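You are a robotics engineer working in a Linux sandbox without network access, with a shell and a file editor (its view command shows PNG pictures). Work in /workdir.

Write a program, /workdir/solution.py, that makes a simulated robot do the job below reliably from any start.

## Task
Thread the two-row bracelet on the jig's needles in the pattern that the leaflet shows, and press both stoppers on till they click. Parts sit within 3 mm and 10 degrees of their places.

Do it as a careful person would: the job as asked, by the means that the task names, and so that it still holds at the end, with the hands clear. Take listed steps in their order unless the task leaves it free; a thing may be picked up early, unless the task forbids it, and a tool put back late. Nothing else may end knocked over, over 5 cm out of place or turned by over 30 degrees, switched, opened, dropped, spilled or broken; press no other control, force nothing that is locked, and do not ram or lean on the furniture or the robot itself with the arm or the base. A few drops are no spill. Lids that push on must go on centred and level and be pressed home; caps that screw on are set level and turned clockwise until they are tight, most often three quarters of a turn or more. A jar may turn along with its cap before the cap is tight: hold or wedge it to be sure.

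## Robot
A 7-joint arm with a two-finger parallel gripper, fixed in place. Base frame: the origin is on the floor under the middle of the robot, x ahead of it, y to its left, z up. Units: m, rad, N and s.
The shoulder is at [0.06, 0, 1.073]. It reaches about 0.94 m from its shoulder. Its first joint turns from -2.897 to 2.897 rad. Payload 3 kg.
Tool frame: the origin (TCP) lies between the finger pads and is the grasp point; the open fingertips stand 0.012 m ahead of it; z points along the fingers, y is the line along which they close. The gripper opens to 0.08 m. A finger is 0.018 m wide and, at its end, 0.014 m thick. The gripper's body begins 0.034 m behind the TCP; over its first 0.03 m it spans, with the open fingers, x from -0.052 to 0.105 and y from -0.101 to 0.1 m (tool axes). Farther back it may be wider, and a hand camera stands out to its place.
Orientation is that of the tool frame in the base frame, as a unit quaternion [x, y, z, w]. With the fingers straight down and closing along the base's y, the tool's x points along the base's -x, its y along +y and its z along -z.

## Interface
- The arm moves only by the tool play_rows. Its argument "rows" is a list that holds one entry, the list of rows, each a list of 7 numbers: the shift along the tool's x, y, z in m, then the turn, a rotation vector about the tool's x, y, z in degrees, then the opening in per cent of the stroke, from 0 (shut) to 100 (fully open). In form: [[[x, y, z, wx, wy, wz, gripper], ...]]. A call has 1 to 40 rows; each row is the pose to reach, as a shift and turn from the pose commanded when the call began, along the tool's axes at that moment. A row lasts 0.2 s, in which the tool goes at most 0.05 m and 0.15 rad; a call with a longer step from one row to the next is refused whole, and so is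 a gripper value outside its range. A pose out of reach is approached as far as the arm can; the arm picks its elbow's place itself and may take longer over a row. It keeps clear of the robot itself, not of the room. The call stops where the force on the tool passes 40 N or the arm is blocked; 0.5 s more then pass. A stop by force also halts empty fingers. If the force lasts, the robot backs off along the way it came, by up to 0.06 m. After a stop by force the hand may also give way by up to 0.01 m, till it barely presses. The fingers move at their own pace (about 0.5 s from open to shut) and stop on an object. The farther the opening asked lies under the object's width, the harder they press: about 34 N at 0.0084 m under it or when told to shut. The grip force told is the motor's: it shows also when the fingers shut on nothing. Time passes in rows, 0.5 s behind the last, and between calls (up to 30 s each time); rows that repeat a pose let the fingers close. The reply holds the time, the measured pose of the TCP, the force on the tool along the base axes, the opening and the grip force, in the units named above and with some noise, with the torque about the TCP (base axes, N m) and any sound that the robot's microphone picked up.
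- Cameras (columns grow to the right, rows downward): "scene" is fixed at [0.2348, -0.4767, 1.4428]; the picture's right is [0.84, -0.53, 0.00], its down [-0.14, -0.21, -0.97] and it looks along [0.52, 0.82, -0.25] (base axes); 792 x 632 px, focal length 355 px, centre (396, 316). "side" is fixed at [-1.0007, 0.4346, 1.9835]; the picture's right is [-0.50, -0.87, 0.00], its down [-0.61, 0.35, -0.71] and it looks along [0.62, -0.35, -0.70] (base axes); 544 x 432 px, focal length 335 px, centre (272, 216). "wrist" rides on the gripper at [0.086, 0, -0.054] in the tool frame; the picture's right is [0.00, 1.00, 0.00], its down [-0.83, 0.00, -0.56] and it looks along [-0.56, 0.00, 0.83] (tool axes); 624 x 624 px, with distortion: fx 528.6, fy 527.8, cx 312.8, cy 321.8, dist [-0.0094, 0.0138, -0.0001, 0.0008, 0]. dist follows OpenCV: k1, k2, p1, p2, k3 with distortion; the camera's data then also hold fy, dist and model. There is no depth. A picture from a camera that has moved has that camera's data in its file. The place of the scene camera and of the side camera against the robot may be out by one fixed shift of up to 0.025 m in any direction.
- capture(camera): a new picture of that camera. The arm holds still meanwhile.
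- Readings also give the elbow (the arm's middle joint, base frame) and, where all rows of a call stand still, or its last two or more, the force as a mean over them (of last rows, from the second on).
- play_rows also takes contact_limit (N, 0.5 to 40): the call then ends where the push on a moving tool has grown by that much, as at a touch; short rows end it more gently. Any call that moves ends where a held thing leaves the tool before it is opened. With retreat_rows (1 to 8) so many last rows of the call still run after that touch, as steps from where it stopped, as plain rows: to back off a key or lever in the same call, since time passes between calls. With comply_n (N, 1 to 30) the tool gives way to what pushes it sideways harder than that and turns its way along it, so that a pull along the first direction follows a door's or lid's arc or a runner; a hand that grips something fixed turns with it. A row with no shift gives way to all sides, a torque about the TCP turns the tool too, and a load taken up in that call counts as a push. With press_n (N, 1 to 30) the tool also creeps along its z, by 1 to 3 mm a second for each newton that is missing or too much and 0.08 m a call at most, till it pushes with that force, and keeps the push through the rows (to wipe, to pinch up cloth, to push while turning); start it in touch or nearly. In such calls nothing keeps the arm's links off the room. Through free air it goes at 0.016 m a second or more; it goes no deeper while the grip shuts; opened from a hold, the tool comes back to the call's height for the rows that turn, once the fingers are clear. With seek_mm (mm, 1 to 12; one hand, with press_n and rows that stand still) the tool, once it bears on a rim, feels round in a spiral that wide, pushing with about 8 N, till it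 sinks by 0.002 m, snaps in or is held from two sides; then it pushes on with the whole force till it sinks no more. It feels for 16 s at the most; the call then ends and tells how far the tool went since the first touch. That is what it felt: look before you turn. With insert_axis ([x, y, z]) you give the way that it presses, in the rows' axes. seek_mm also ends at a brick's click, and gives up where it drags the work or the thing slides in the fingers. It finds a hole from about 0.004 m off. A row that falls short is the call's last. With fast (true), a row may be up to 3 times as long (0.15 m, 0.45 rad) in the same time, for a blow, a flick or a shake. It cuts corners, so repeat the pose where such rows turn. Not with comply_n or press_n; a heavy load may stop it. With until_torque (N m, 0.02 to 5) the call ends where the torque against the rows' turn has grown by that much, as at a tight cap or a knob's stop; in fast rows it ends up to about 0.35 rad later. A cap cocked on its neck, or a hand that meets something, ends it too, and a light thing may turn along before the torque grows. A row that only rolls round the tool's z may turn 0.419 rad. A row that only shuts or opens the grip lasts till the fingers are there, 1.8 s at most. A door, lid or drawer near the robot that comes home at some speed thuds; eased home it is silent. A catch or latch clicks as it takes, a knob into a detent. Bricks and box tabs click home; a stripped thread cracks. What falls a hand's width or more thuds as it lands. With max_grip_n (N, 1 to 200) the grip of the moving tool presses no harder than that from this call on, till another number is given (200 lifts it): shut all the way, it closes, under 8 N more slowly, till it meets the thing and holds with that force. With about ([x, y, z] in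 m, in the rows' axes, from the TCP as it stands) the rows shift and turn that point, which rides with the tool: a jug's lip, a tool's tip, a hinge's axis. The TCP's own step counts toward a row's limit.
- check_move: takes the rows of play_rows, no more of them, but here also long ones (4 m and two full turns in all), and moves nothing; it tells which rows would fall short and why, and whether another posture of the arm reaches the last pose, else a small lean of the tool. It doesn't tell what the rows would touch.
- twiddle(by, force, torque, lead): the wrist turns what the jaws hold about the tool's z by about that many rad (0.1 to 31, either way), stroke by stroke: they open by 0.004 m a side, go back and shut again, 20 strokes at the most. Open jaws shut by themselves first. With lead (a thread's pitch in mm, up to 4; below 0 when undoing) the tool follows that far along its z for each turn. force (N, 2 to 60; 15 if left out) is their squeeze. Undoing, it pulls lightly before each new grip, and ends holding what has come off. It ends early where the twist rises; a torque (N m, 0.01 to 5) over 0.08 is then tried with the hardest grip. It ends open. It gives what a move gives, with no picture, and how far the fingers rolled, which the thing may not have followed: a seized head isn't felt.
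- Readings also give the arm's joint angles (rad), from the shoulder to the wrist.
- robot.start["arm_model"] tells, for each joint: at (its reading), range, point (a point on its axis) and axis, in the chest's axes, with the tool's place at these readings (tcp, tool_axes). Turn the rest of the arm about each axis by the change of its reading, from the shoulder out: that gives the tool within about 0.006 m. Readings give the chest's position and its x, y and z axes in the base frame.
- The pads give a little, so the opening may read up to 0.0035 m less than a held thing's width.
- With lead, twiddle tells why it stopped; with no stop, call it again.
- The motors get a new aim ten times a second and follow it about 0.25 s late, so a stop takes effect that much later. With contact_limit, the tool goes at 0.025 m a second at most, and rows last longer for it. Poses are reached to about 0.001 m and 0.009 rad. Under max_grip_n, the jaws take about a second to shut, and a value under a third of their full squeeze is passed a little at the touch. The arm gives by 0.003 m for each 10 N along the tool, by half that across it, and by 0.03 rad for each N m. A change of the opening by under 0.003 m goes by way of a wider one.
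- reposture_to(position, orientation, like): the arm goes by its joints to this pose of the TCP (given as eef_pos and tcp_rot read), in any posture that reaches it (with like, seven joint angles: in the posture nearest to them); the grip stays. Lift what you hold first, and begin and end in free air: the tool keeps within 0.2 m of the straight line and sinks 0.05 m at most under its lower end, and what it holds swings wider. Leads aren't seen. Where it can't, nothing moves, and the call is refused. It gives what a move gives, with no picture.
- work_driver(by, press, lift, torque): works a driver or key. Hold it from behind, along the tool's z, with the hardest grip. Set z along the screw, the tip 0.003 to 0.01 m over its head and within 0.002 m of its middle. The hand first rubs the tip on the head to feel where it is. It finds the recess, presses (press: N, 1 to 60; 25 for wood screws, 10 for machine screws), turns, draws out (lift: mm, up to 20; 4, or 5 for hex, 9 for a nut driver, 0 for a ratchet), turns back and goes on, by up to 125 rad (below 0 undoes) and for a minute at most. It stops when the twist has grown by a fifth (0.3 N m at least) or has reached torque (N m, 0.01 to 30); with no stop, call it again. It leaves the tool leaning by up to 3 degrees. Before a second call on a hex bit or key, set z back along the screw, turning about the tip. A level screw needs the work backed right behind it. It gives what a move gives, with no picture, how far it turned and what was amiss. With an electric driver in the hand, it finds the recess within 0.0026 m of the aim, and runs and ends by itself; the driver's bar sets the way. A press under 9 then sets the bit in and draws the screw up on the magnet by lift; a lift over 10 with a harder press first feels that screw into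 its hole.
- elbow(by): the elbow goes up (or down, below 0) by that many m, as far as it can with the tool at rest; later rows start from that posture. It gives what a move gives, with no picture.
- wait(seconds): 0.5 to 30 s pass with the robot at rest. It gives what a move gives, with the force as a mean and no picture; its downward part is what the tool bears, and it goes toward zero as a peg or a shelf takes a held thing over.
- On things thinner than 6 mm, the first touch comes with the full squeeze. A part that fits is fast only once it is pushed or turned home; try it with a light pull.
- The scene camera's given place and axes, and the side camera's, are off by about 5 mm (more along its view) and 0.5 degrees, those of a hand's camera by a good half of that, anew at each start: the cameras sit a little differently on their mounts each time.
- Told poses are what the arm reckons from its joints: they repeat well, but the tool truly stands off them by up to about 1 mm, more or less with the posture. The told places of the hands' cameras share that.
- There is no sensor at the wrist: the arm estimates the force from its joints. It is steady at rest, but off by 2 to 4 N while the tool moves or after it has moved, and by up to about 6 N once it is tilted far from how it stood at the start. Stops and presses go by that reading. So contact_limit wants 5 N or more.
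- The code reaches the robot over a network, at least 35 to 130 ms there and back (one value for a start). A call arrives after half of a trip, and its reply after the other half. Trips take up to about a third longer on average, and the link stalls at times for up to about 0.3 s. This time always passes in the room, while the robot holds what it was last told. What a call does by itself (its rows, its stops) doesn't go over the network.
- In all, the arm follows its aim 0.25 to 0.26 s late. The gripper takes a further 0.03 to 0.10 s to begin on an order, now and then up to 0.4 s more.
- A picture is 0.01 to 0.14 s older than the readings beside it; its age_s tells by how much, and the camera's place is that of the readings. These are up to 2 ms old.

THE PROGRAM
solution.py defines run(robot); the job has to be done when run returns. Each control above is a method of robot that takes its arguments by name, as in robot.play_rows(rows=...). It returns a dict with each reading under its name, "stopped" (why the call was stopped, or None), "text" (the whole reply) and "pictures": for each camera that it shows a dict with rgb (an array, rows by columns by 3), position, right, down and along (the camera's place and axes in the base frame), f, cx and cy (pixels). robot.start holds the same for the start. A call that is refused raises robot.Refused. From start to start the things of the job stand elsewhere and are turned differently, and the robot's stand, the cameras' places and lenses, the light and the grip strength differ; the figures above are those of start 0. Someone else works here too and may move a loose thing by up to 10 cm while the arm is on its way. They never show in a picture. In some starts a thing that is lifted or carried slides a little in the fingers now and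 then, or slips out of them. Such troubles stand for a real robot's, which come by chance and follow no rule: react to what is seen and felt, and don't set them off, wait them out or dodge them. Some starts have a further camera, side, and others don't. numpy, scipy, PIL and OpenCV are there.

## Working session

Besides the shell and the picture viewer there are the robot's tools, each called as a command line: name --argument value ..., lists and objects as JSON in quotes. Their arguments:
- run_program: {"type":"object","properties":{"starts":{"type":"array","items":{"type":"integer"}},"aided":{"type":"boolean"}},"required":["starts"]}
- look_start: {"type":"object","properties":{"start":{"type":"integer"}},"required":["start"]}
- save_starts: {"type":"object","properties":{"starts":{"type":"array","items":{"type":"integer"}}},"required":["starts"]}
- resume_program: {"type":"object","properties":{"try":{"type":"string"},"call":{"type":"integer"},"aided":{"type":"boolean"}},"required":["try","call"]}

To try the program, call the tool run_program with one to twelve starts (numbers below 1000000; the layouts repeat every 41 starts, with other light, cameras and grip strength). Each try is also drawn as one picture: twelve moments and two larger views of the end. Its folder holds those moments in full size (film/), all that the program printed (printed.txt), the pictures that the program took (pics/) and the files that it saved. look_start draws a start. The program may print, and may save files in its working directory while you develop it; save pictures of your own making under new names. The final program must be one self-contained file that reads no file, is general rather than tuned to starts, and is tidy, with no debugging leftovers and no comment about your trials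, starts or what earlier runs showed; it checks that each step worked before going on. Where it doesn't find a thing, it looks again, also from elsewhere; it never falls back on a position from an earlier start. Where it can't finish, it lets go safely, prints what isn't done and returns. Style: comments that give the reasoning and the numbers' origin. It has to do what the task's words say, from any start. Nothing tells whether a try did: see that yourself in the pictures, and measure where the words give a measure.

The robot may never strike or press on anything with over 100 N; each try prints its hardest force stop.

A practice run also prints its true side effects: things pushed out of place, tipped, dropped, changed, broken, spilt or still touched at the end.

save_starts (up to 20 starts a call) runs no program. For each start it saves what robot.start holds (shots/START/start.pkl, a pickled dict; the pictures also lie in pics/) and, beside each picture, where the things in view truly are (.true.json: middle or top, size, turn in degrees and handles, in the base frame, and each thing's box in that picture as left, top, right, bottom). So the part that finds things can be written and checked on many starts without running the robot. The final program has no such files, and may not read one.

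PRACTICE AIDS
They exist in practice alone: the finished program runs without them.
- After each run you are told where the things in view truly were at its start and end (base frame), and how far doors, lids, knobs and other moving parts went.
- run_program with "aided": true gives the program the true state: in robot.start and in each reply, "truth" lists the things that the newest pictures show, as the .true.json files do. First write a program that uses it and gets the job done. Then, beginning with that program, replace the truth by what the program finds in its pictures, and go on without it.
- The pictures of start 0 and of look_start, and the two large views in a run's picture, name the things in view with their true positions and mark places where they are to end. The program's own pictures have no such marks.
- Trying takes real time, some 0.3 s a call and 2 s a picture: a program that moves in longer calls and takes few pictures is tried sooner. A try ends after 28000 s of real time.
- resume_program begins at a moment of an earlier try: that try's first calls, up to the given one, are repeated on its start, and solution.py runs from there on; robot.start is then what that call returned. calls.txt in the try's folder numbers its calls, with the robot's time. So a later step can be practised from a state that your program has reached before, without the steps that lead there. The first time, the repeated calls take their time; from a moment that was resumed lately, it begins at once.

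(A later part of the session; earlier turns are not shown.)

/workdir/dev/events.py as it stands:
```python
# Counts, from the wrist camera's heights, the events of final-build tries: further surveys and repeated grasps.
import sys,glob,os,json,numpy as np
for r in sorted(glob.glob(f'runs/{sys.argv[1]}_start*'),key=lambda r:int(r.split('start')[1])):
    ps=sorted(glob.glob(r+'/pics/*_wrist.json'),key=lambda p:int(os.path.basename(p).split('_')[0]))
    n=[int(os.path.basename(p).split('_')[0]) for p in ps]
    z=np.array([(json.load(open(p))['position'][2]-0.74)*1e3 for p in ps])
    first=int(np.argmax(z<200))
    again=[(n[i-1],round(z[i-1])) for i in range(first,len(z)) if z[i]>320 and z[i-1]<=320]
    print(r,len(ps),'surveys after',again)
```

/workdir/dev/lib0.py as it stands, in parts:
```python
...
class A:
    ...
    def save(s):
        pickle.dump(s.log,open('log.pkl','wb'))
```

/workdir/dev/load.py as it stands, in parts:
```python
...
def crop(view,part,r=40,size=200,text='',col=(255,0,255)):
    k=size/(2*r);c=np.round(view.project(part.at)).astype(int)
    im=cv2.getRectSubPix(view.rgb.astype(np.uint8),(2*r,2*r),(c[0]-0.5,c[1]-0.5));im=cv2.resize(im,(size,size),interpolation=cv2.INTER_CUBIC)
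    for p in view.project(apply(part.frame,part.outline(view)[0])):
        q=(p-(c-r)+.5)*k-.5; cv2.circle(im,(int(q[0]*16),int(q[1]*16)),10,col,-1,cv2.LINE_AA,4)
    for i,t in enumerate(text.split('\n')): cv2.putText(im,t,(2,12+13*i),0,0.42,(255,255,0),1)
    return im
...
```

run_program --starts '[307,308,309,310,311,312,313,314,323,324]' --aided false

```text
start 307: the program ran to its end; ended at 712 s after 495 calls; force stops 0; side effects: none; picture: runs/059_start307/film.png
truly, at the start (base frame, m): end bar middle [0.484, -0.093, 0.749], turned -114.0 degrees; teal barrel bead middle [0.281, 0.363, 0.747], turned -123.0 degrees; cream barrel bead middle [0.313, 0.285, 0.747], turned -24.0 degrees; spacer bar middle [0.389, -0.226, 0.744], turned -144.0 degrees; cream barrel bead middle [0.408, 0.518, 0.751], turned 156.0 degrees; orange barrel bead middle [0.294, 0.502, 0.747], turned -116.0 degrees; spacer bar middle [0.285, -0.03, 0.744], turned -72.0 degrees; orange barrel bead middle [0.576, 0.588, 0.747], turned 36.0 degrees; teal barrel bead middle [0.336, 0.656, 0.747], turned 147.0 degrees; orange barrel bead middle [0.419, 0.653, 0.747], turned -101.0 degrees; spacer bar middle [0.365, -0.1, 0.748], turned -26.0 degrees; orange barrel bead middle [0.586, 0.523, 0.747], turned -59.0 degrees; cream barrel bead middle [0.345, 0.533, 0.751], turned -20.0 degrees; spacer bar middle [0.594, -0.036, 0.744], turned 158.0 degrees; cream barrel bead middle [0.281, 0.587, 0.747], turned -158.0 degrees; teal barrel bead middle [0.487, 0.659, 0.747], turned -144.0 degrees
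truly, at the end (base frame, m): end bar middle [0.432, 0.213, 0.896], turned 90.0 degrees; teal barrel bead middle [0.432, 0.203, 0.823], turned -126.0 degrees; cream barrel bead middle [0.433, 0.202, 0.861], turned -34.0 degrees; spacer bar middle [0.433, 0.212, 0.789], turned -90.0 degrees; cream barrel bead middle [0.432, 0.202, 0.777], turned 157.0 degrees; orange barrel bead middle [0.432, 0.223, 0.861], turned -113.0 degrees; spacer bar middle [0.432, 0.212, 0.872], turned -90.0 degrees; orange barrel bead middle [0.432, 0.202, 0.838], turned 81.0 degrees; teal barrel bead middle [0.432, 0.202, 0.883], turned -98.0 degrees; orange barrel bead middle [0.432, 0.202, 0.8], turned -101.0 degrees; spacer bar middle [0.432, 0.212, 0.811], turned -90.0 degrees; cream barrel bead middle [0.433, 0.222, 0.883], turned 60.0 degrees; spacer bar middle [0.432, 0.212, 0.849], turned 90.0 degrees; cream barrel bead middle [0.433, 0.222, 0.8], turned -158.0 degrees; end bar middle [0.432, 0.212, 0.765], turned -90.0 degrees; bead stopper middle [0.432, 0.222, 0.909], turned -108.0 degrees
The bracelet is threaded as the leaflet shows, and both stoppers have clicked.

start 308: the program ran to its end; ended at 706 s after 483 calls; force stops 0; side effects: none; picture: runs/059_start308/film.png
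truly, at the start (base frame, m): end bar middle [0.517, -0.14, 0.749], turned -68.0 degrees; spacer bar middle [0.586, -0.203, 0.744], turned 95.0 degrees; cream barrel bead middle [0.343, 0.203, 0.747], turned -106.0 degrees; orange barrel bead middle [0.369, 0.131, 0.747], turned -176.0 degrees; spacer bar middle [0.515, -0.208, 0.748], turned -79.0 degrees; spacer bar middle [0.357, -0.103, 0.744], turned -41.0 degrees; orange barrel bead middle [0.43, 0.113, 0.747], turned 99.0 degrees; spacer bar middle [0.367, 0.069, 0.744], turned -55.0 degrees; end bar middle [0.582, -0.293, 0.745], turned 157.0 degrees; bead stopper middle [0.541, 0.031, 0.747], turned 177.0 degrees; bead stopper middle [0.403, -0.143, 0.751], turned 179.0 degrees; two-hole bar tray middle [0.488, -0.124, 0.745], turned -96.0 degrees
truly, at the end (base frame, m): end bar middle [0.503, 0.141, 0.765], turned -91.0 degrees; teal barrel bead middle [0.503, 0.151, 0.838], turned 20.0 degrees; cream barrel bead middle [0.503, 0.132, 0.861], turned 23.0 degrees; spacer bar middle [0.503, 0.141, 0.872], turned 90.0 degrees; orange barrel bead middle [0.503, 0.132, 0.8], turned -177.0 degrees; spacer bar middle [0.503, 0.141, 0.789], turned -91.0 degrees; orange barrel bead middle [0.503, 0.152, 0.861], turned 53.0 degrees; spacer bar middle [0.503, 0.141, 0.849], turned -91.0 degrees; orange barrel bead middle [0.503, 0.131, 0.838], turned 173.0 degrees; cream barrel bead middle [0.503, 0.151, 0.8], turned -77.0 degrees; cream barrel bead middle [0.503, 0.151, 0.883], turned 12.0 degrees; teal barrel bead middle [0.503, 0.132, 0.883], turned 87.0 degrees; end bar middle [0.503, 0.141, 0.896], turned -90.0 degrees; bead stopper middle [0.503, 0.151, 0.909], turned 176.0 degrees; bead stopper middle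 [0.503, 0.131, 0.909], turned -87.0 degrees; leaflet middle [0.787, 0.141, 0.873], turned -90.0 degrees
The bracelet is threaded as the leaflet shows, and both stoppers have clicked.

start 309: the program ran to its end; ended at 774 s after 512 calls; force stops 0; side effects: none; picture: runs/059_start309/film.png
truly, at the start (base frame, m): end bar middle [0.469, 0.103, 0.745], turned -117.0 degrees; teal barrel bead middle [0.594, 0.106, 0.747], turned -154.0 degrees; cream barrel bead middle [0.642, 0.139, 0.747], turned 153.0 degrees; spacer bar middle [0.588, -0.039, 0.744], turned 25.0 degrees; cream barrel bead middle [0.52, 0.35, 0.751], turned -150.0 degrees; orange barrel bead middle [0.579, 0.38, 0.751], turned 84.0 degrees; spacer bar middle [0.475, -0.109, 0.744], turned 45.0 degrees; orange barrel bead middle [0.499, 0.078, 0.747], turned 41.0 degrees; teal barrel bead middle [0.536, 0.463, 0.747], turned 105.0 degrees; teal barrel bead middle [0.471, 0.027, 0.747], turned -96.0 degrees; orange barrel bead middle [0.525, 0.128, 0.747], turned -110.0 degrees; spacer bar middle [0.511, -0.024, 0.744], turned 18.0 degrees; orange barrel bead middle [0.727, 0.46, 0.747], turned -141.0 degrees; cream barrel bead middle [0.46, 0.264, 0.747], turned -28.0 degrees; spacer bar middle [0.633, -0.409, 0.744], turned 57.0 degrees; cream barrel bead middle [0.557, 0.067, 0.747], turned 59.0 degrees
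truly, at the end (base frame, m): end bar middle [0.609, 0.036, 0.765], turned -88.0 degrees; teal barrel bead middle [0.609, 0.026, 0.884], turned -138.0 degrees; cream barrel bead middle [0.61, 0.026, 0.861], turned 138.0 degrees; spacer bar middle [0.609, 0.035, 0.872], turned 90.0 degrees; cream barrel bead middle [0.609, 0.046, 0.8], turned 130.0 degrees; orange barrel bead middle [0.609, 0.026, 0.8], turned 83.0 degrees; spacer bar middle [0.609, 0.035, 0.812], turned 90.0 degrees; orange barrel bead middle [0.609, 0.025, 0.838], turned 11.0 degrees; teal barrel bead middle [0.609, 0.045, 0.777], turned 106.0 degrees; teal barrel bead middle [0.609, 0.026, 0.823], turned -95.0 degrees; orange barrel bead middle [0.61, 0.046, 0.823], turned -110.0 degrees; spacer bar middle [0.609, 0.035, 0.789], turned 91.0 degrees; orange barrel bead middle [0.609, 0.046, 0.861], turned -96.0 degrees; cream barrel bead middle [0.609, 0.025, 0.777], turned -28.0 degrees; spacer bar middle [0.609, 0.036, 0.849], turned 90.0 degrees; cream barrel bead middle [0.609, 0.046, 0.884], turned 150.0 degrees
The bracelet is threaded as the leaflet shows, and both stoppers have clicked.

start 310: the program ran to its end; ended at 773 s after 506 calls; force stops 0; side effects: none; picture: runs/059_start310/film.png
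truly, at the start (base frame, m): end bar middle [0.634, -0.102, 0.745], turned -10.0 degrees; teal barrel bead middle [0.39, 0.197, 0.747], turned -17.0 degrees; cream barrel bead middle [0.447, 0.465, 0.751], turned -117.0 degrees; spacer bar middle [0.4, 0.105, 0.744], turned -177.0 degrees; cream barrel bead middle [0.369, 0.575, 0.747], turned -53.0 degrees; orange barrel bead middle [0.496, 0.498, 0.751], turned -146.0 degrees; spacer bar middle [0.515, -0.068, 0.748], turned 29.0 degrees; orange barrel bead middle [0.37, 0.442, 0.747], turned 169.0 degrees; teal barrel bead middle [0.416, 0.16, 0.747], turned 110.0 degrees; teal barrel bead middle [0.44, 0.518, 0.751], turned -142.0 degrees; orange barrel bead middle [0.471, 0.588, 0.747], turned 95.0 degrees; spacer bar middle [0.368, -0.028, 0.744], turned 28.0 degrees; orange barrel bead middle [0.509, 0.457, 0.751], turned 111.0 degrees; cream barrel bead middle [0.583, 0.572, 0.747], turned -148.0 degrees; spacer bar middle [0.483, 0.046, 0.744], turned 143.0 degrees; cream barrel bead middle [0.52, 0.555, 0.747], turned 35.0 degrees
truly, at the end (base frame, m): end bar middle [0.504, 0.142, 0.765], turned 90.0 degrees; teal barrel bead middle [0.503, 0.152, 0.777], turned -31.0 degrees; spacer bar middle [0.503, 0.141, 0.789], turned -89.0 degrees; cream barrel bead middle [0.503, 0.132, 0.861], turned -53.0 degrees; orange barrel bead middle [0.503, 0.152, 0.823], turned -147.0 degrees; spacer bar middle [0.503, 0.141, 0.811], turned 90.0 degrees; orange barrel bead middle [0.503, 0.152, 0.861], turned 84.0 degrees; teal barrel bead middle [0.503, 0.152, 0.838], turned -158.0 degrees; orange barrel bead middle [0.503, 0.132, 0.838], turned 96.0 degrees; spacer bar middle [0.504, 0.142, 0.849], turned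 91.0 degrees; cream barrel bead middle [0.503, 0.151, 0.883], turned -103.0 degrees; spacer bar middle [0.503, 0.142, 0.872], turned -90.0 degrees; teal barrel bead middle [0.504, 0.132, 0.883], turned 172.0 degrees; end bar middle [0.503, 0.141, 0.896], turned 91.0 degrees; bead stopper middle [0.503, 0.152, 0.909], turned -112.0 degrees; bead stopper middle [0.503, 0.132, 0.909], turned -90.0 degrees
The bracelet is threaded as the leaflet shows, and both stoppers have clicked.

start 311: the program ran to its end; ended at 750 s after 491 calls; force stops 0; side effects: none; picture: runs/059_start311/film.png
truly, at the start (base frame, m): end bar middle [0.421, -0.179, 0.745], turned 19.0 degrees; teal barrel bead middle [0.634, 0.33, 0.751], turned -154.0 degrees; cream barrel bead middle [0.419, 0.278, 0.747], turned 46.0 degrees; spacer bar middle [0.732, -0.104, 0.744], turned -91.0 degrees; cream barrel bead middle [0.496, 0.352, 0.751], turned 150.0 degrees; orange barrel bead middle [0.486, 0.18, 0.747], turned 36.0 degrees; spacer bar middle [0.427, 0.124, 0.744], turned 17.0 degrees; orange barrel bead middle [0.447, 0.361, 0.747], turned -96.0 degrees; teal barrel bead middle [0.469, 0.577, 0.747], turned -20.0 degrees; teal barrel bead middle [0.705, 0.495, 0.747], turned -30.0 degrees; orange barrel bead middle [0.413, 0.377, 0.747], turned -42.0 degrees; spacer bar middle [0.704, -0.234, 0.744], turned -33.0 degrees; orange barrel bead middle [0.527, 0.523, 0.751], turned -27.0 degrees; cream barrel bead middle [0.717, 0.352, 0.747], turned -150.0 degrees; spacer bar middle [0.598, -0.295, 0.744], turned -82.0 degrees; cream barrel bead middle [0.693, 0.553, 0.747], turned 168.0 degrees
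truly, at the end (base frame, m): end bar middle [0.574, 0.141, 0.896], turned 90.0 degrees; teal barrel bead middle [0.573, 0.131, 0.883], turned -72.0 degrees; cream barrel bead middle [0.574, 0.131, 0.777], turned 47.0 degrees; spacer bar middle [0.574, 0.141, 0.872], turned -91.0 degrees; cream barrel bead middle [0.574, 0.151, 0.8], turned 89.0 degrees; orange barrel bead middle [0.574, 0.152, 0.823], turned 126.0 degrees; spacer bar middle [0.574, 0.141, 0.789], turned 90.0 degrees; orange barrel bead middle [0.574, 0.131, 0.838], turned -7.0 degrees; teal barrel bead middle [0.574, 0.152, 0.777], turned -21.0 degrees; teal barrel bead middle [0.574, 0.151, 0.838], turned -16.0 degrees; orange barrel bead middle [0.574, 0.132, 0.8], turned -58.0 degrees; spacer bar middle [0.574, 0.141, 0.811], turned 90.0 degrees; orange barrel bead middle [0.574, 0.152, 0.861], turned -21.0 degrees; cream barrel bead middle [0.574, 0.131, 0.861], turned -56.0 degrees; spacer bar middle [0.574, 0.141, 0.849], turned -89.0 degrees; cream barrel bead middle [0.574, 0.152, 0.883], turned -143.0 degrees
The bracelet is threaded as the leaflet shows, and both stoppers have clicked.

start 312: the program ran to its end; ended at 712 s after 479 calls; force stops 0; side effects: none; picture: runs/059_start312/film.png
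truly, at the start (base frame, m): end bar middle [0.58, -0.032, 0.745], turned 128.0 degrees; teal barrel bead middle [0.741, 0.326, 0.747], turned -102.0 degrees; cream barrel bead middle [0.55, 0.272, 0.751], turned 26.0 degrees; spacer bar middle [0.502, 0.063, 0.744], turned 138.0 degrees; cream barrel bead middle [0.803, 0.413, 0.747], turned 100.0 degrees; orange barrel bead middle [0.539, 0.152, 0.747], turned -30.0 degrees; spacer bar middle [0.488, -0.232, 0.744], turned 128.0 degrees; orange barrel bead middle [0.493, 0.175, 0.747], turned -45.0 degrees; teal barrel bead middle [0.773, 0.285, 0.747], turned -88.0 degrees; teal barrel bead middle [0.482, 0.503, 0.747], turned -127.0 degrees; orange barrel bead middle [0.503, 0.425, 0.747], turned -14.0 degrees; spacer bar middle [0.632, -0.355, 0.744], turned 32.0 degrees; orange barrel bead middle [0.62, 0.231, 0.751], turned 65.0 degrees; cream barrel bead middle [0.61, 0.146, 0.747], turned -70.0 degrees; spacer bar middle [0.545, 0.036, 0.744], turned 75.0 degrees; cream barrel bead middle [0.497, 0.117, 0.747], turned 90.0 degrees
truly, at the end (base frame, m): end bar middle [0.644, 0.071, 0.765], turned 90.0 degrees; teal barrel bead middle [0.645, 0.081, 0.838], turned -176.0 degrees; cream barrel bead middle [0.645, 0.08, 0.8], turned -66.0 degrees; spacer bar middle [0.644, 0.072, 0.811], turned 90.0 degrees; cream barrel bead middle [0.644, 0.081, 0.883], turned 0.0 degrees; orange barrel bead middle [0.645, 0.081, 0.823], turned -29.0 degrees; spacer bar middle [0.645, 0.07, 0.789], turned 90.0 degrees; orange barrel bead middle [0.644, 0.061, 0.838], turned -45.0 degrees; teal barrel bead middle [0.645, 0.061, 0.883], turned -12.0 degrees; teal barrel bead middle [0.645, 0.06, 0.823], turned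 -127.0 degrees; orange barrel bead middle [0.644, 0.082, 0.861], turned -74.0 degrees; spacer bar middle [0.645, 0.072, 0.849], turned 90.0 degrees; orange barrel bead middle [0.645, 0.061, 0.8], turned 65.0 degrees; cream barrel bead middle [0.644, 0.061, 0.861], turned -61.0 degrees; spacer bar middle [0.644, 0.07, 0.872], turned 90.0 degrees; cream barrel bead middle [0.644, 0.061, 0.777], turned 91.0 degrees
The bracelet is threaded as the leaflet shows, and both stoppers have clicked.

start 313: the program ran to its end; ended at 690 s after 486 calls; force stops 0; side effects: none; picture: runs/059_start313/film.png
truly, at the start (base frame, m): end bar middle [0.496, -0.009, 0.745], turned -82.0 degrees; teal barrel bead middle [0.463, 0.266, 0.747], turned -141.0 degrees; cream barrel bead middle [0.54, 0.484, 0.747], turned 39.0 degrees; spacer bar middle [0.441, 0.111, 0.744], turned -43.0 degrees; cream barrel bead middle [0.772, 0.261, 0.747], turned 39.0 degrees; orange barrel bead middle [0.745, 0.444, 0.747], turned -128.0 degrees; spacer bar middle [0.46, -0.155, 0.744], turned 46.0 degrees; orange barrel bead middle [0.462, 0.042, 0.747], turned 45.0 degrees; teal barrel bead middle [0.526, 0.127, 0.747], turned 107.0 degrees; teal barrel bead middle [0.615, 0.471, 0.747], turned -65.0 degrees; orange barrel bead middle [0.572, 0.449, 0.747], turned -11.0 degrees; spacer bar middle [0.637, -0.272, 0.748], turned -172.0 degrees; orange barrel bead middle [0.467, 0.446, 0.747], turned -76.0 degrees; cream barrel bead middle [0.555, 0.216, 0.751], turned -178.0 degrees; spacer bar middle [0.731, -0.183, 0.744], turned -151.0 degrees; cream barrel bead middle [0.499, 0.079, 0.747], turned 110.0 degrees
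truly, at the end (base frame, m): end bar middle [0.609, 0.035, 0.765], turned -91.0 degrees; teal barrel bead middle [0.609, 0.026, 0.823], turned -141.0 degrees; cream barrel bead middle [0.609, 0.046, 0.8], turned 39.0 degrees; spacer bar middle [0.609, 0.036, 0.811], turned -87.0 degrees; cream barrel bead middle [0.61, 0.045, 0.883], turned 149.0 degrees; orange barrel bead middle [0.609, 0.045, 0.861], turned -83.0 degrees; spacer bar middle [0.609, 0.036, 0.789], turned 90.0 degrees; orange barrel bead middle [0.609, 0.026, 0.8], turned 45.0 degrees; teal barrel bead middle [0.609, 0.045, 0.777], turned 109.0 degrees; teal barrel bead middle [0.609, 0.046, 0.838], turned -60.0 degrees; orange barrel bead middle [0.609, 0.045, 0.823], turned -11.0 degrees; spacer bar middle [0.609, 0.036, 0.872], turned -91.0 degrees; orange barrel bead middle [0.609, 0.026, 0.838], turned -75.0 degrees; cream barrel bead middle [0.609, 0.026, 0.777], turned -177.0 degrees; spacer bar middle [0.609, 0.035, 0.849], turned -90.0 degrees; cream barrel bead middle [0.609, 0.026, 0.861], turned 80.0 degrees
The bracelet is threaded as the leaflet shows, and both stoppers have clicked.

start 314: the program ran to its end; ended at 709 s after 481 calls; force stops 0; side effects: none; picture: runs/059_start314/film.png
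truly, at the start (base frame, m): end bar middle [0.362, -0.173, 0.745], turned 51.0 degrees; teal barrel bead middle [0.881, -0.018, 0.747], turned 159.0 degrees; cream barrel bead middle [0.64, 0.152, 0.747], turned 141.0 degrees; spacer bar middle [0.262, -0.384, 0.748], turned -67.0 degrees; cream barrel bead middle [0.575, 0.083, 0.747], turned 59.0 degrees; orange barrel bead middle [0.503, 0.022, 0.747], turned 15.0 degrees; spacer bar middle [0.427, -0.191, 0.744], turned -48.0 degrees; orange barrel bead middle [0.778, 0.135, 0.747], turned -30.0 degrees; teal barrel bead middle [0.765, -0.133, 0.747], turned 51.0 degrees; teal barrel bead middle [0.405, -0.116, 0.747], turned -18.0 degrees; orange barrel bead middle [0.538, -0.123, 0.747], turned -116.0 degrees; spacer bar middle [0.218, -0.305, 0.744], turned -111.0 degrees; orange barrel bead middle [0.706, 0.204, 0.747], turned 21.0 degrees; cream barrel bead middle [0.483, -0.109, 0.747], turned -87.0 degrees; spacer bar middle [0.475, -0.056, 0.744], turned 157.0 degrees; cream barrel bead middle [0.822, -0.076, 0.747], turned 119.0 degrees
truly, at the end (base frame, m): end bar middle [0.506, -0.206, 0.765], turned 45.0 degrees; teal barrel bead middle [0.499, -0.213, 0.883], turned -152.0 degrees; cream barrel bead middle [0.513, -0.198, 0.8], turned 142.0 degrees; spacer bar middle [0.506, -0.206, 0.849], turned -135.0 degrees; cream barrel bead middle [0.499, -0.213, 0.777], turned 53.0 degrees; orange barrel bead middle [0.512, -0.198, 0.823], turned 18.0 degrees; spacer bar middle [0.506, -0.206, 0.872], turned 45.0 degrees; orange barrel bead middle [0.498, -0.213, 0.8], turned -35.0 degrees; teal barrel bead middle [0.499, -0.213, 0.823], turned 136.0 degrees; orange barrel bead middle [0.513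, -0.199, 0.861], turned -102.0 degrees; spacer bar middle [0.506, -0.206, 0.789], turned -135.0 degrees; orange barrel bead middle [0.499, -0.213, 0.838], turned 22.0 degrees; cream barrel bead middle [0.513, -0.198, 0.883], turned 3.0 degrees; spacer bar middle [0.506, -0.205, 0.811], turned -135.0 degrees; cream barrel bead middle [0.499, -0.213, 0.861], turned 129.0 degrees; teal barrel bead middle [0.513, -0.199, 0.838], turned 161.0 degrees
The bracelet is threaded as the leaflet shows, and both stoppers have clicked.

start 323: the program ran to its end; ended at 750 s after 506 calls; force stops 0; side effects: none; picture: runs/059_start323/film.png
truly, at the start (base frame, m): end bar middle [0.581, -0.223, 0.749], turned 85.0 degrees; teal barrel bead middle [0.528, 0.52, 0.747], turned 112.0 degrees; cream barrel bead middle [0.738, 0.314, 0.747], turned 71.0 degrees; spacer bar middle [0.68, -0.309, 0.748], turned -167.0 degrees; cream barrel bead middle [0.635, 0.387, 0.751], turned -10.0 degrees; orange barrel bead middle [0.801, 0.423, 0.747], turned 75.0 degrees; orange barrel bead middle [0.616, 0.21, 0.751], turned 77.0 degrees; teal barrel bead middle [0.497, 0.124, 0.747], turned 94.0 degrees; teal barrel bead middle [0.481, 0.399, 0.747], turned 26.0 degrees; orange barrel bead middle [0.53, 0.079, 0.747], turned -27.0 degrees; spacer bar middle [0.76, -0.359, 0.744], turned 58.0 degrees; orange barrel bead middle [0.48, 0.32, 0.747], turned 95.0 degrees; cream barrel bead middle [0.536, 0.14, 0.747], turned 60.0 degrees; cream barrel bead middle [0.771, 0.462, 0.747], turned -71.0 degrees; teal barrel bead middle [0.495, 0.474, 0.747], turned -137.0 degrees; end bar middle [0.472, -0.185, 0.745], turned 75.0 degrees
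truly, at the end (base frame, m): end bar middle [0.645, 0.071, 0.765], turned 90.0 degrees; teal barrel bead middle [0.645, 0.08, 0.777], turned 109.0 degrees; cream barrel bead middle [0.645, 0.061, 0.861], turned -7.0 degrees; spacer bar middle [0.645, 0.071, 0.849], turned -89.0 degrees; cream barrel bead middle [0.644, 0.06, 0.777], turned -9.0 degrees; orange barrel bead middle [0.645, 0.081, 0.861], turned -29.0 degrees; spacer bar middle [0.645, 0.07, 0.789], turned 90.0 degrees; orange barrel bead middle [0.645, 0.061, 0.838], turned 76.0 degrees; teal barrel bead middle [0.644, 0.061, 0.823], turned 95.0 degrees; teal barrel bead middle [0.645, 0.06, 0.883], turned 26.0 degrees; orange barrel bead middle [0.644, 0.081, 0.823], turned -67.0 degrees; spacer bar middle [0.645, 0.071, 0.872], turned 90.0 degrees; orange barrel bead middle [0.645, 0.061, 0.8], turned 96.0 degrees; cream barrel bead middle [0.645, 0.08, 0.8], turned 40.0 degrees; spacer bar middle [0.645, 0.071, 0.811], turned 90.0 degrees; cream barrel bead middle [0.645, 0.08, 0.883], turned -12.0 degrees
The bracelet is threaded as the leaflet shows, and both stoppers have clicked.

start 324: the program ran to its end; ended at 687 s after 475 calls; force stops 0; side effects: none; picture: runs/059_start324/film.png
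truly, at the start (base frame, m): end bar middle [0.636, -0.235, 0.749], turned -97.0 degrees; cream barrel bead middle [0.529, 0.144, 0.747], turned 159.0 degrees; spacer bar middle [0.511, 0.199, 0.744], turned 159.0 degrees; orange barrel bead middle [0.502, 0.111, 0.747], turned -161.0 degrees; spacer bar middle [0.64, -0.018, 0.744], turned 6.0 degrees; teal barrel bead middle [0.506, 0.332, 0.747], turned -45.0 degrees; teal barrel bead middle [0.519, -0.001, 0.747], turned -132.0 degrees; orange barrel bead middle [0.555, 0.116, 0.747], turned 38.0 degrees; spacer bar middle [0.809, -0.233, 0.744], turned -118.0 degrees; orange barrel bead middle [0.489, 0.023, 0.747], turned 24.0 degrees; cream barrel bead middle [0.703, 0.197, 0.747], turned -54.0 degrees; spacer bar middle [0.67, -0.154, 0.748], turned 141.0 degrees; end bar middle [0.578, 0.053, 0.745], turned 12.0 degrees; bead stopper middle [0.469, -0.04, 0.747], turned -165.0 degrees; bead stopper middle [0.543, -0.112, 0.751], turned -81.0 degrees; two-hole bar tray middle [0.625, -0.189, 0.745], turned -90.0 degrees
truly, at the end (base frame, m): end bar middle [0.644, 0.071, 0.765], turned -91.0 degrees; teal barrel bead middle [0.645, 0.081, 0.838], turned 96.0 degrees; cream barrel bead middle [0.645, 0.061, 0.777], turned 159.0 degrees; spacer bar middle [0.645, 0.071, 0.811], turned 90.0 degrees; cream barrel bead middle [0.644, 0.081, 0.883], turned -41.0 degrees; orange barrel bead middle [0.644, 0.06, 0.838], turned -160.0 degrees; spacer bar middle [0.645, 0.071, 0.849], turned -90.0 degrees; orange barrel bead middle [0.644, 0.061, 0.8], turned -107.0 degrees; teal barrel bead middle [0.645, 0.061, 0.823], turned -122.0 degrees; teal barrel bead middle [0.645, 0.081, 0.777], turned -131.0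 degrees; orange barrel bead middle [0.645, 0.081, 0.861], turned 112.0 degrees; spacer bar middle [0.645, 0.07, 0.872], turned -90.0 degrees; orange barrel bead middle [0.645, 0.081, 0.823], turned 23.0 degrees; cream barrel bead middle [0.644, 0.061, 0.861], turned -54.0 degrees; spacer bar middle [0.645, 0.071, 0.789], turned 90.0 degrees; cream barrel bead middle [0.645, 0.081, 0.8], turned -56.0 degrees
The bracelet is threaded as the leaflet shows, and both stoppers have clicked.
```

```bash
cd /workdir; python dev/events.py 058; python dev/events.py 059; python - <<'E'
import glob,os
from PIL import Image, ImageDraw
runs=sorted(glob.glob('runs/05[89]_start*'),key=lambda r:int(r.split('start')[1]))
W,H=220,220
out=Image.new('RGB',(W*5,H*4))
for i,r in enumerate(runs):
    p=sorted(glob.glob(r+'/pics/*_wrist.png'),key=lambda p:int(os.path.basename(p).split('_')[0]))[-1]
    im=Image.open(p).convert('RGB').crop((202,125,422,345))
    ImageDraw.Draw(im).text((4,4),r.split('start')[1],fill=(255,0,255))
    out.paste(im,((i%5)*W,(i//5)*H))
out.save('dev/a.png')
E
for r in runs/05[6-9]_*; do cmp $r/solution.py solution.py; done; md5sum solution.py
```

```text
runs/058_start297 117 surveys after []
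runs/058_start298 121 surveys after []
runs/058_start299 120 surveys after []
runs/058_start300 120 surveys after []
runs/058_start301 117 surveys after []
runs/058_start302 119 surveys after []
runs/058_start303 124 surveys after []
runs/058_start304 117 surveys after []
runs/058_start305 120 surveys after []
runs/058_start306 119 surveys after []
runs/059_start307 120 surveys after []
runs/059_start308 118 surveys after []
runs/059_start309 124 surveys after []
runs/059_start310 122 surveys after []
runs/059_start311 120 surveys after []
runs/059_start312 117 surveys after []
runs/059_start313 119 surveys after []
runs/059_start314 119 surveys after []
runs/059_start323 124 surveys after []
runs/059_start324 117 surveys after []
84a468781e8fa0d9b61936885fbfa81d  solution.py
```

View /workdir/dev/a.png

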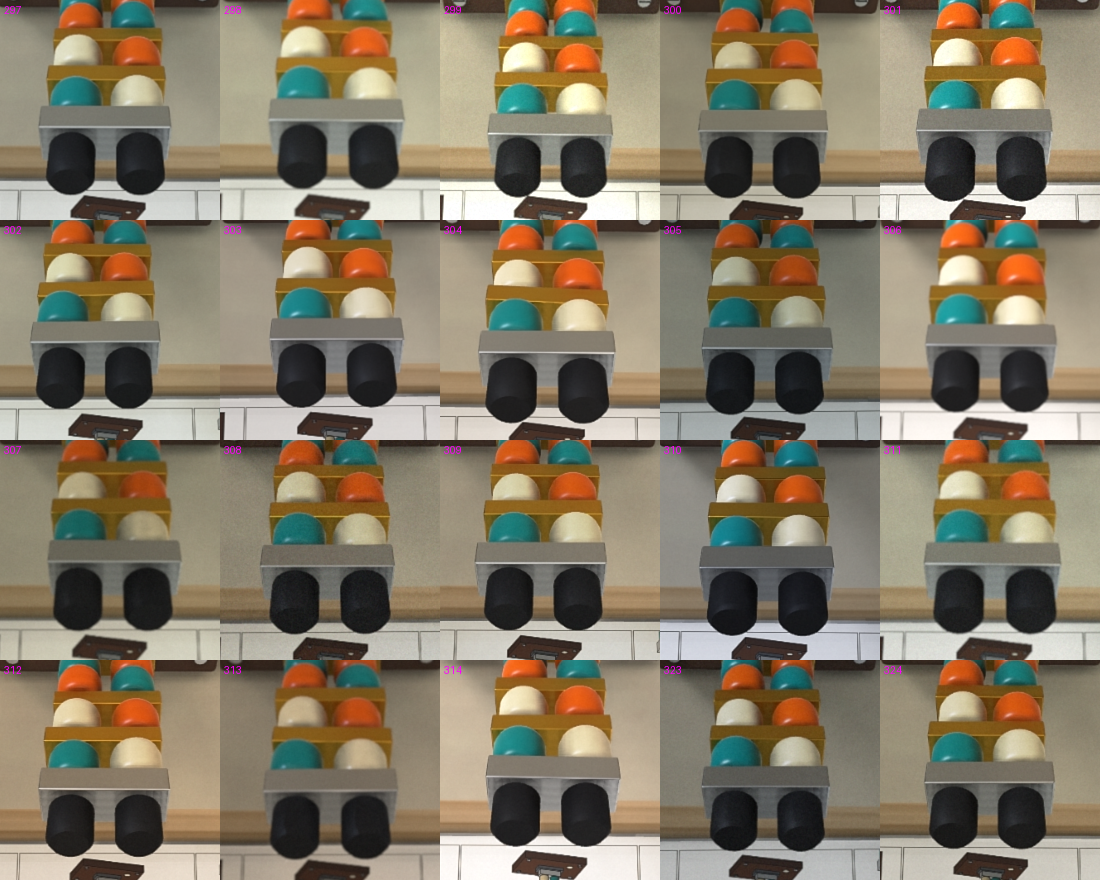

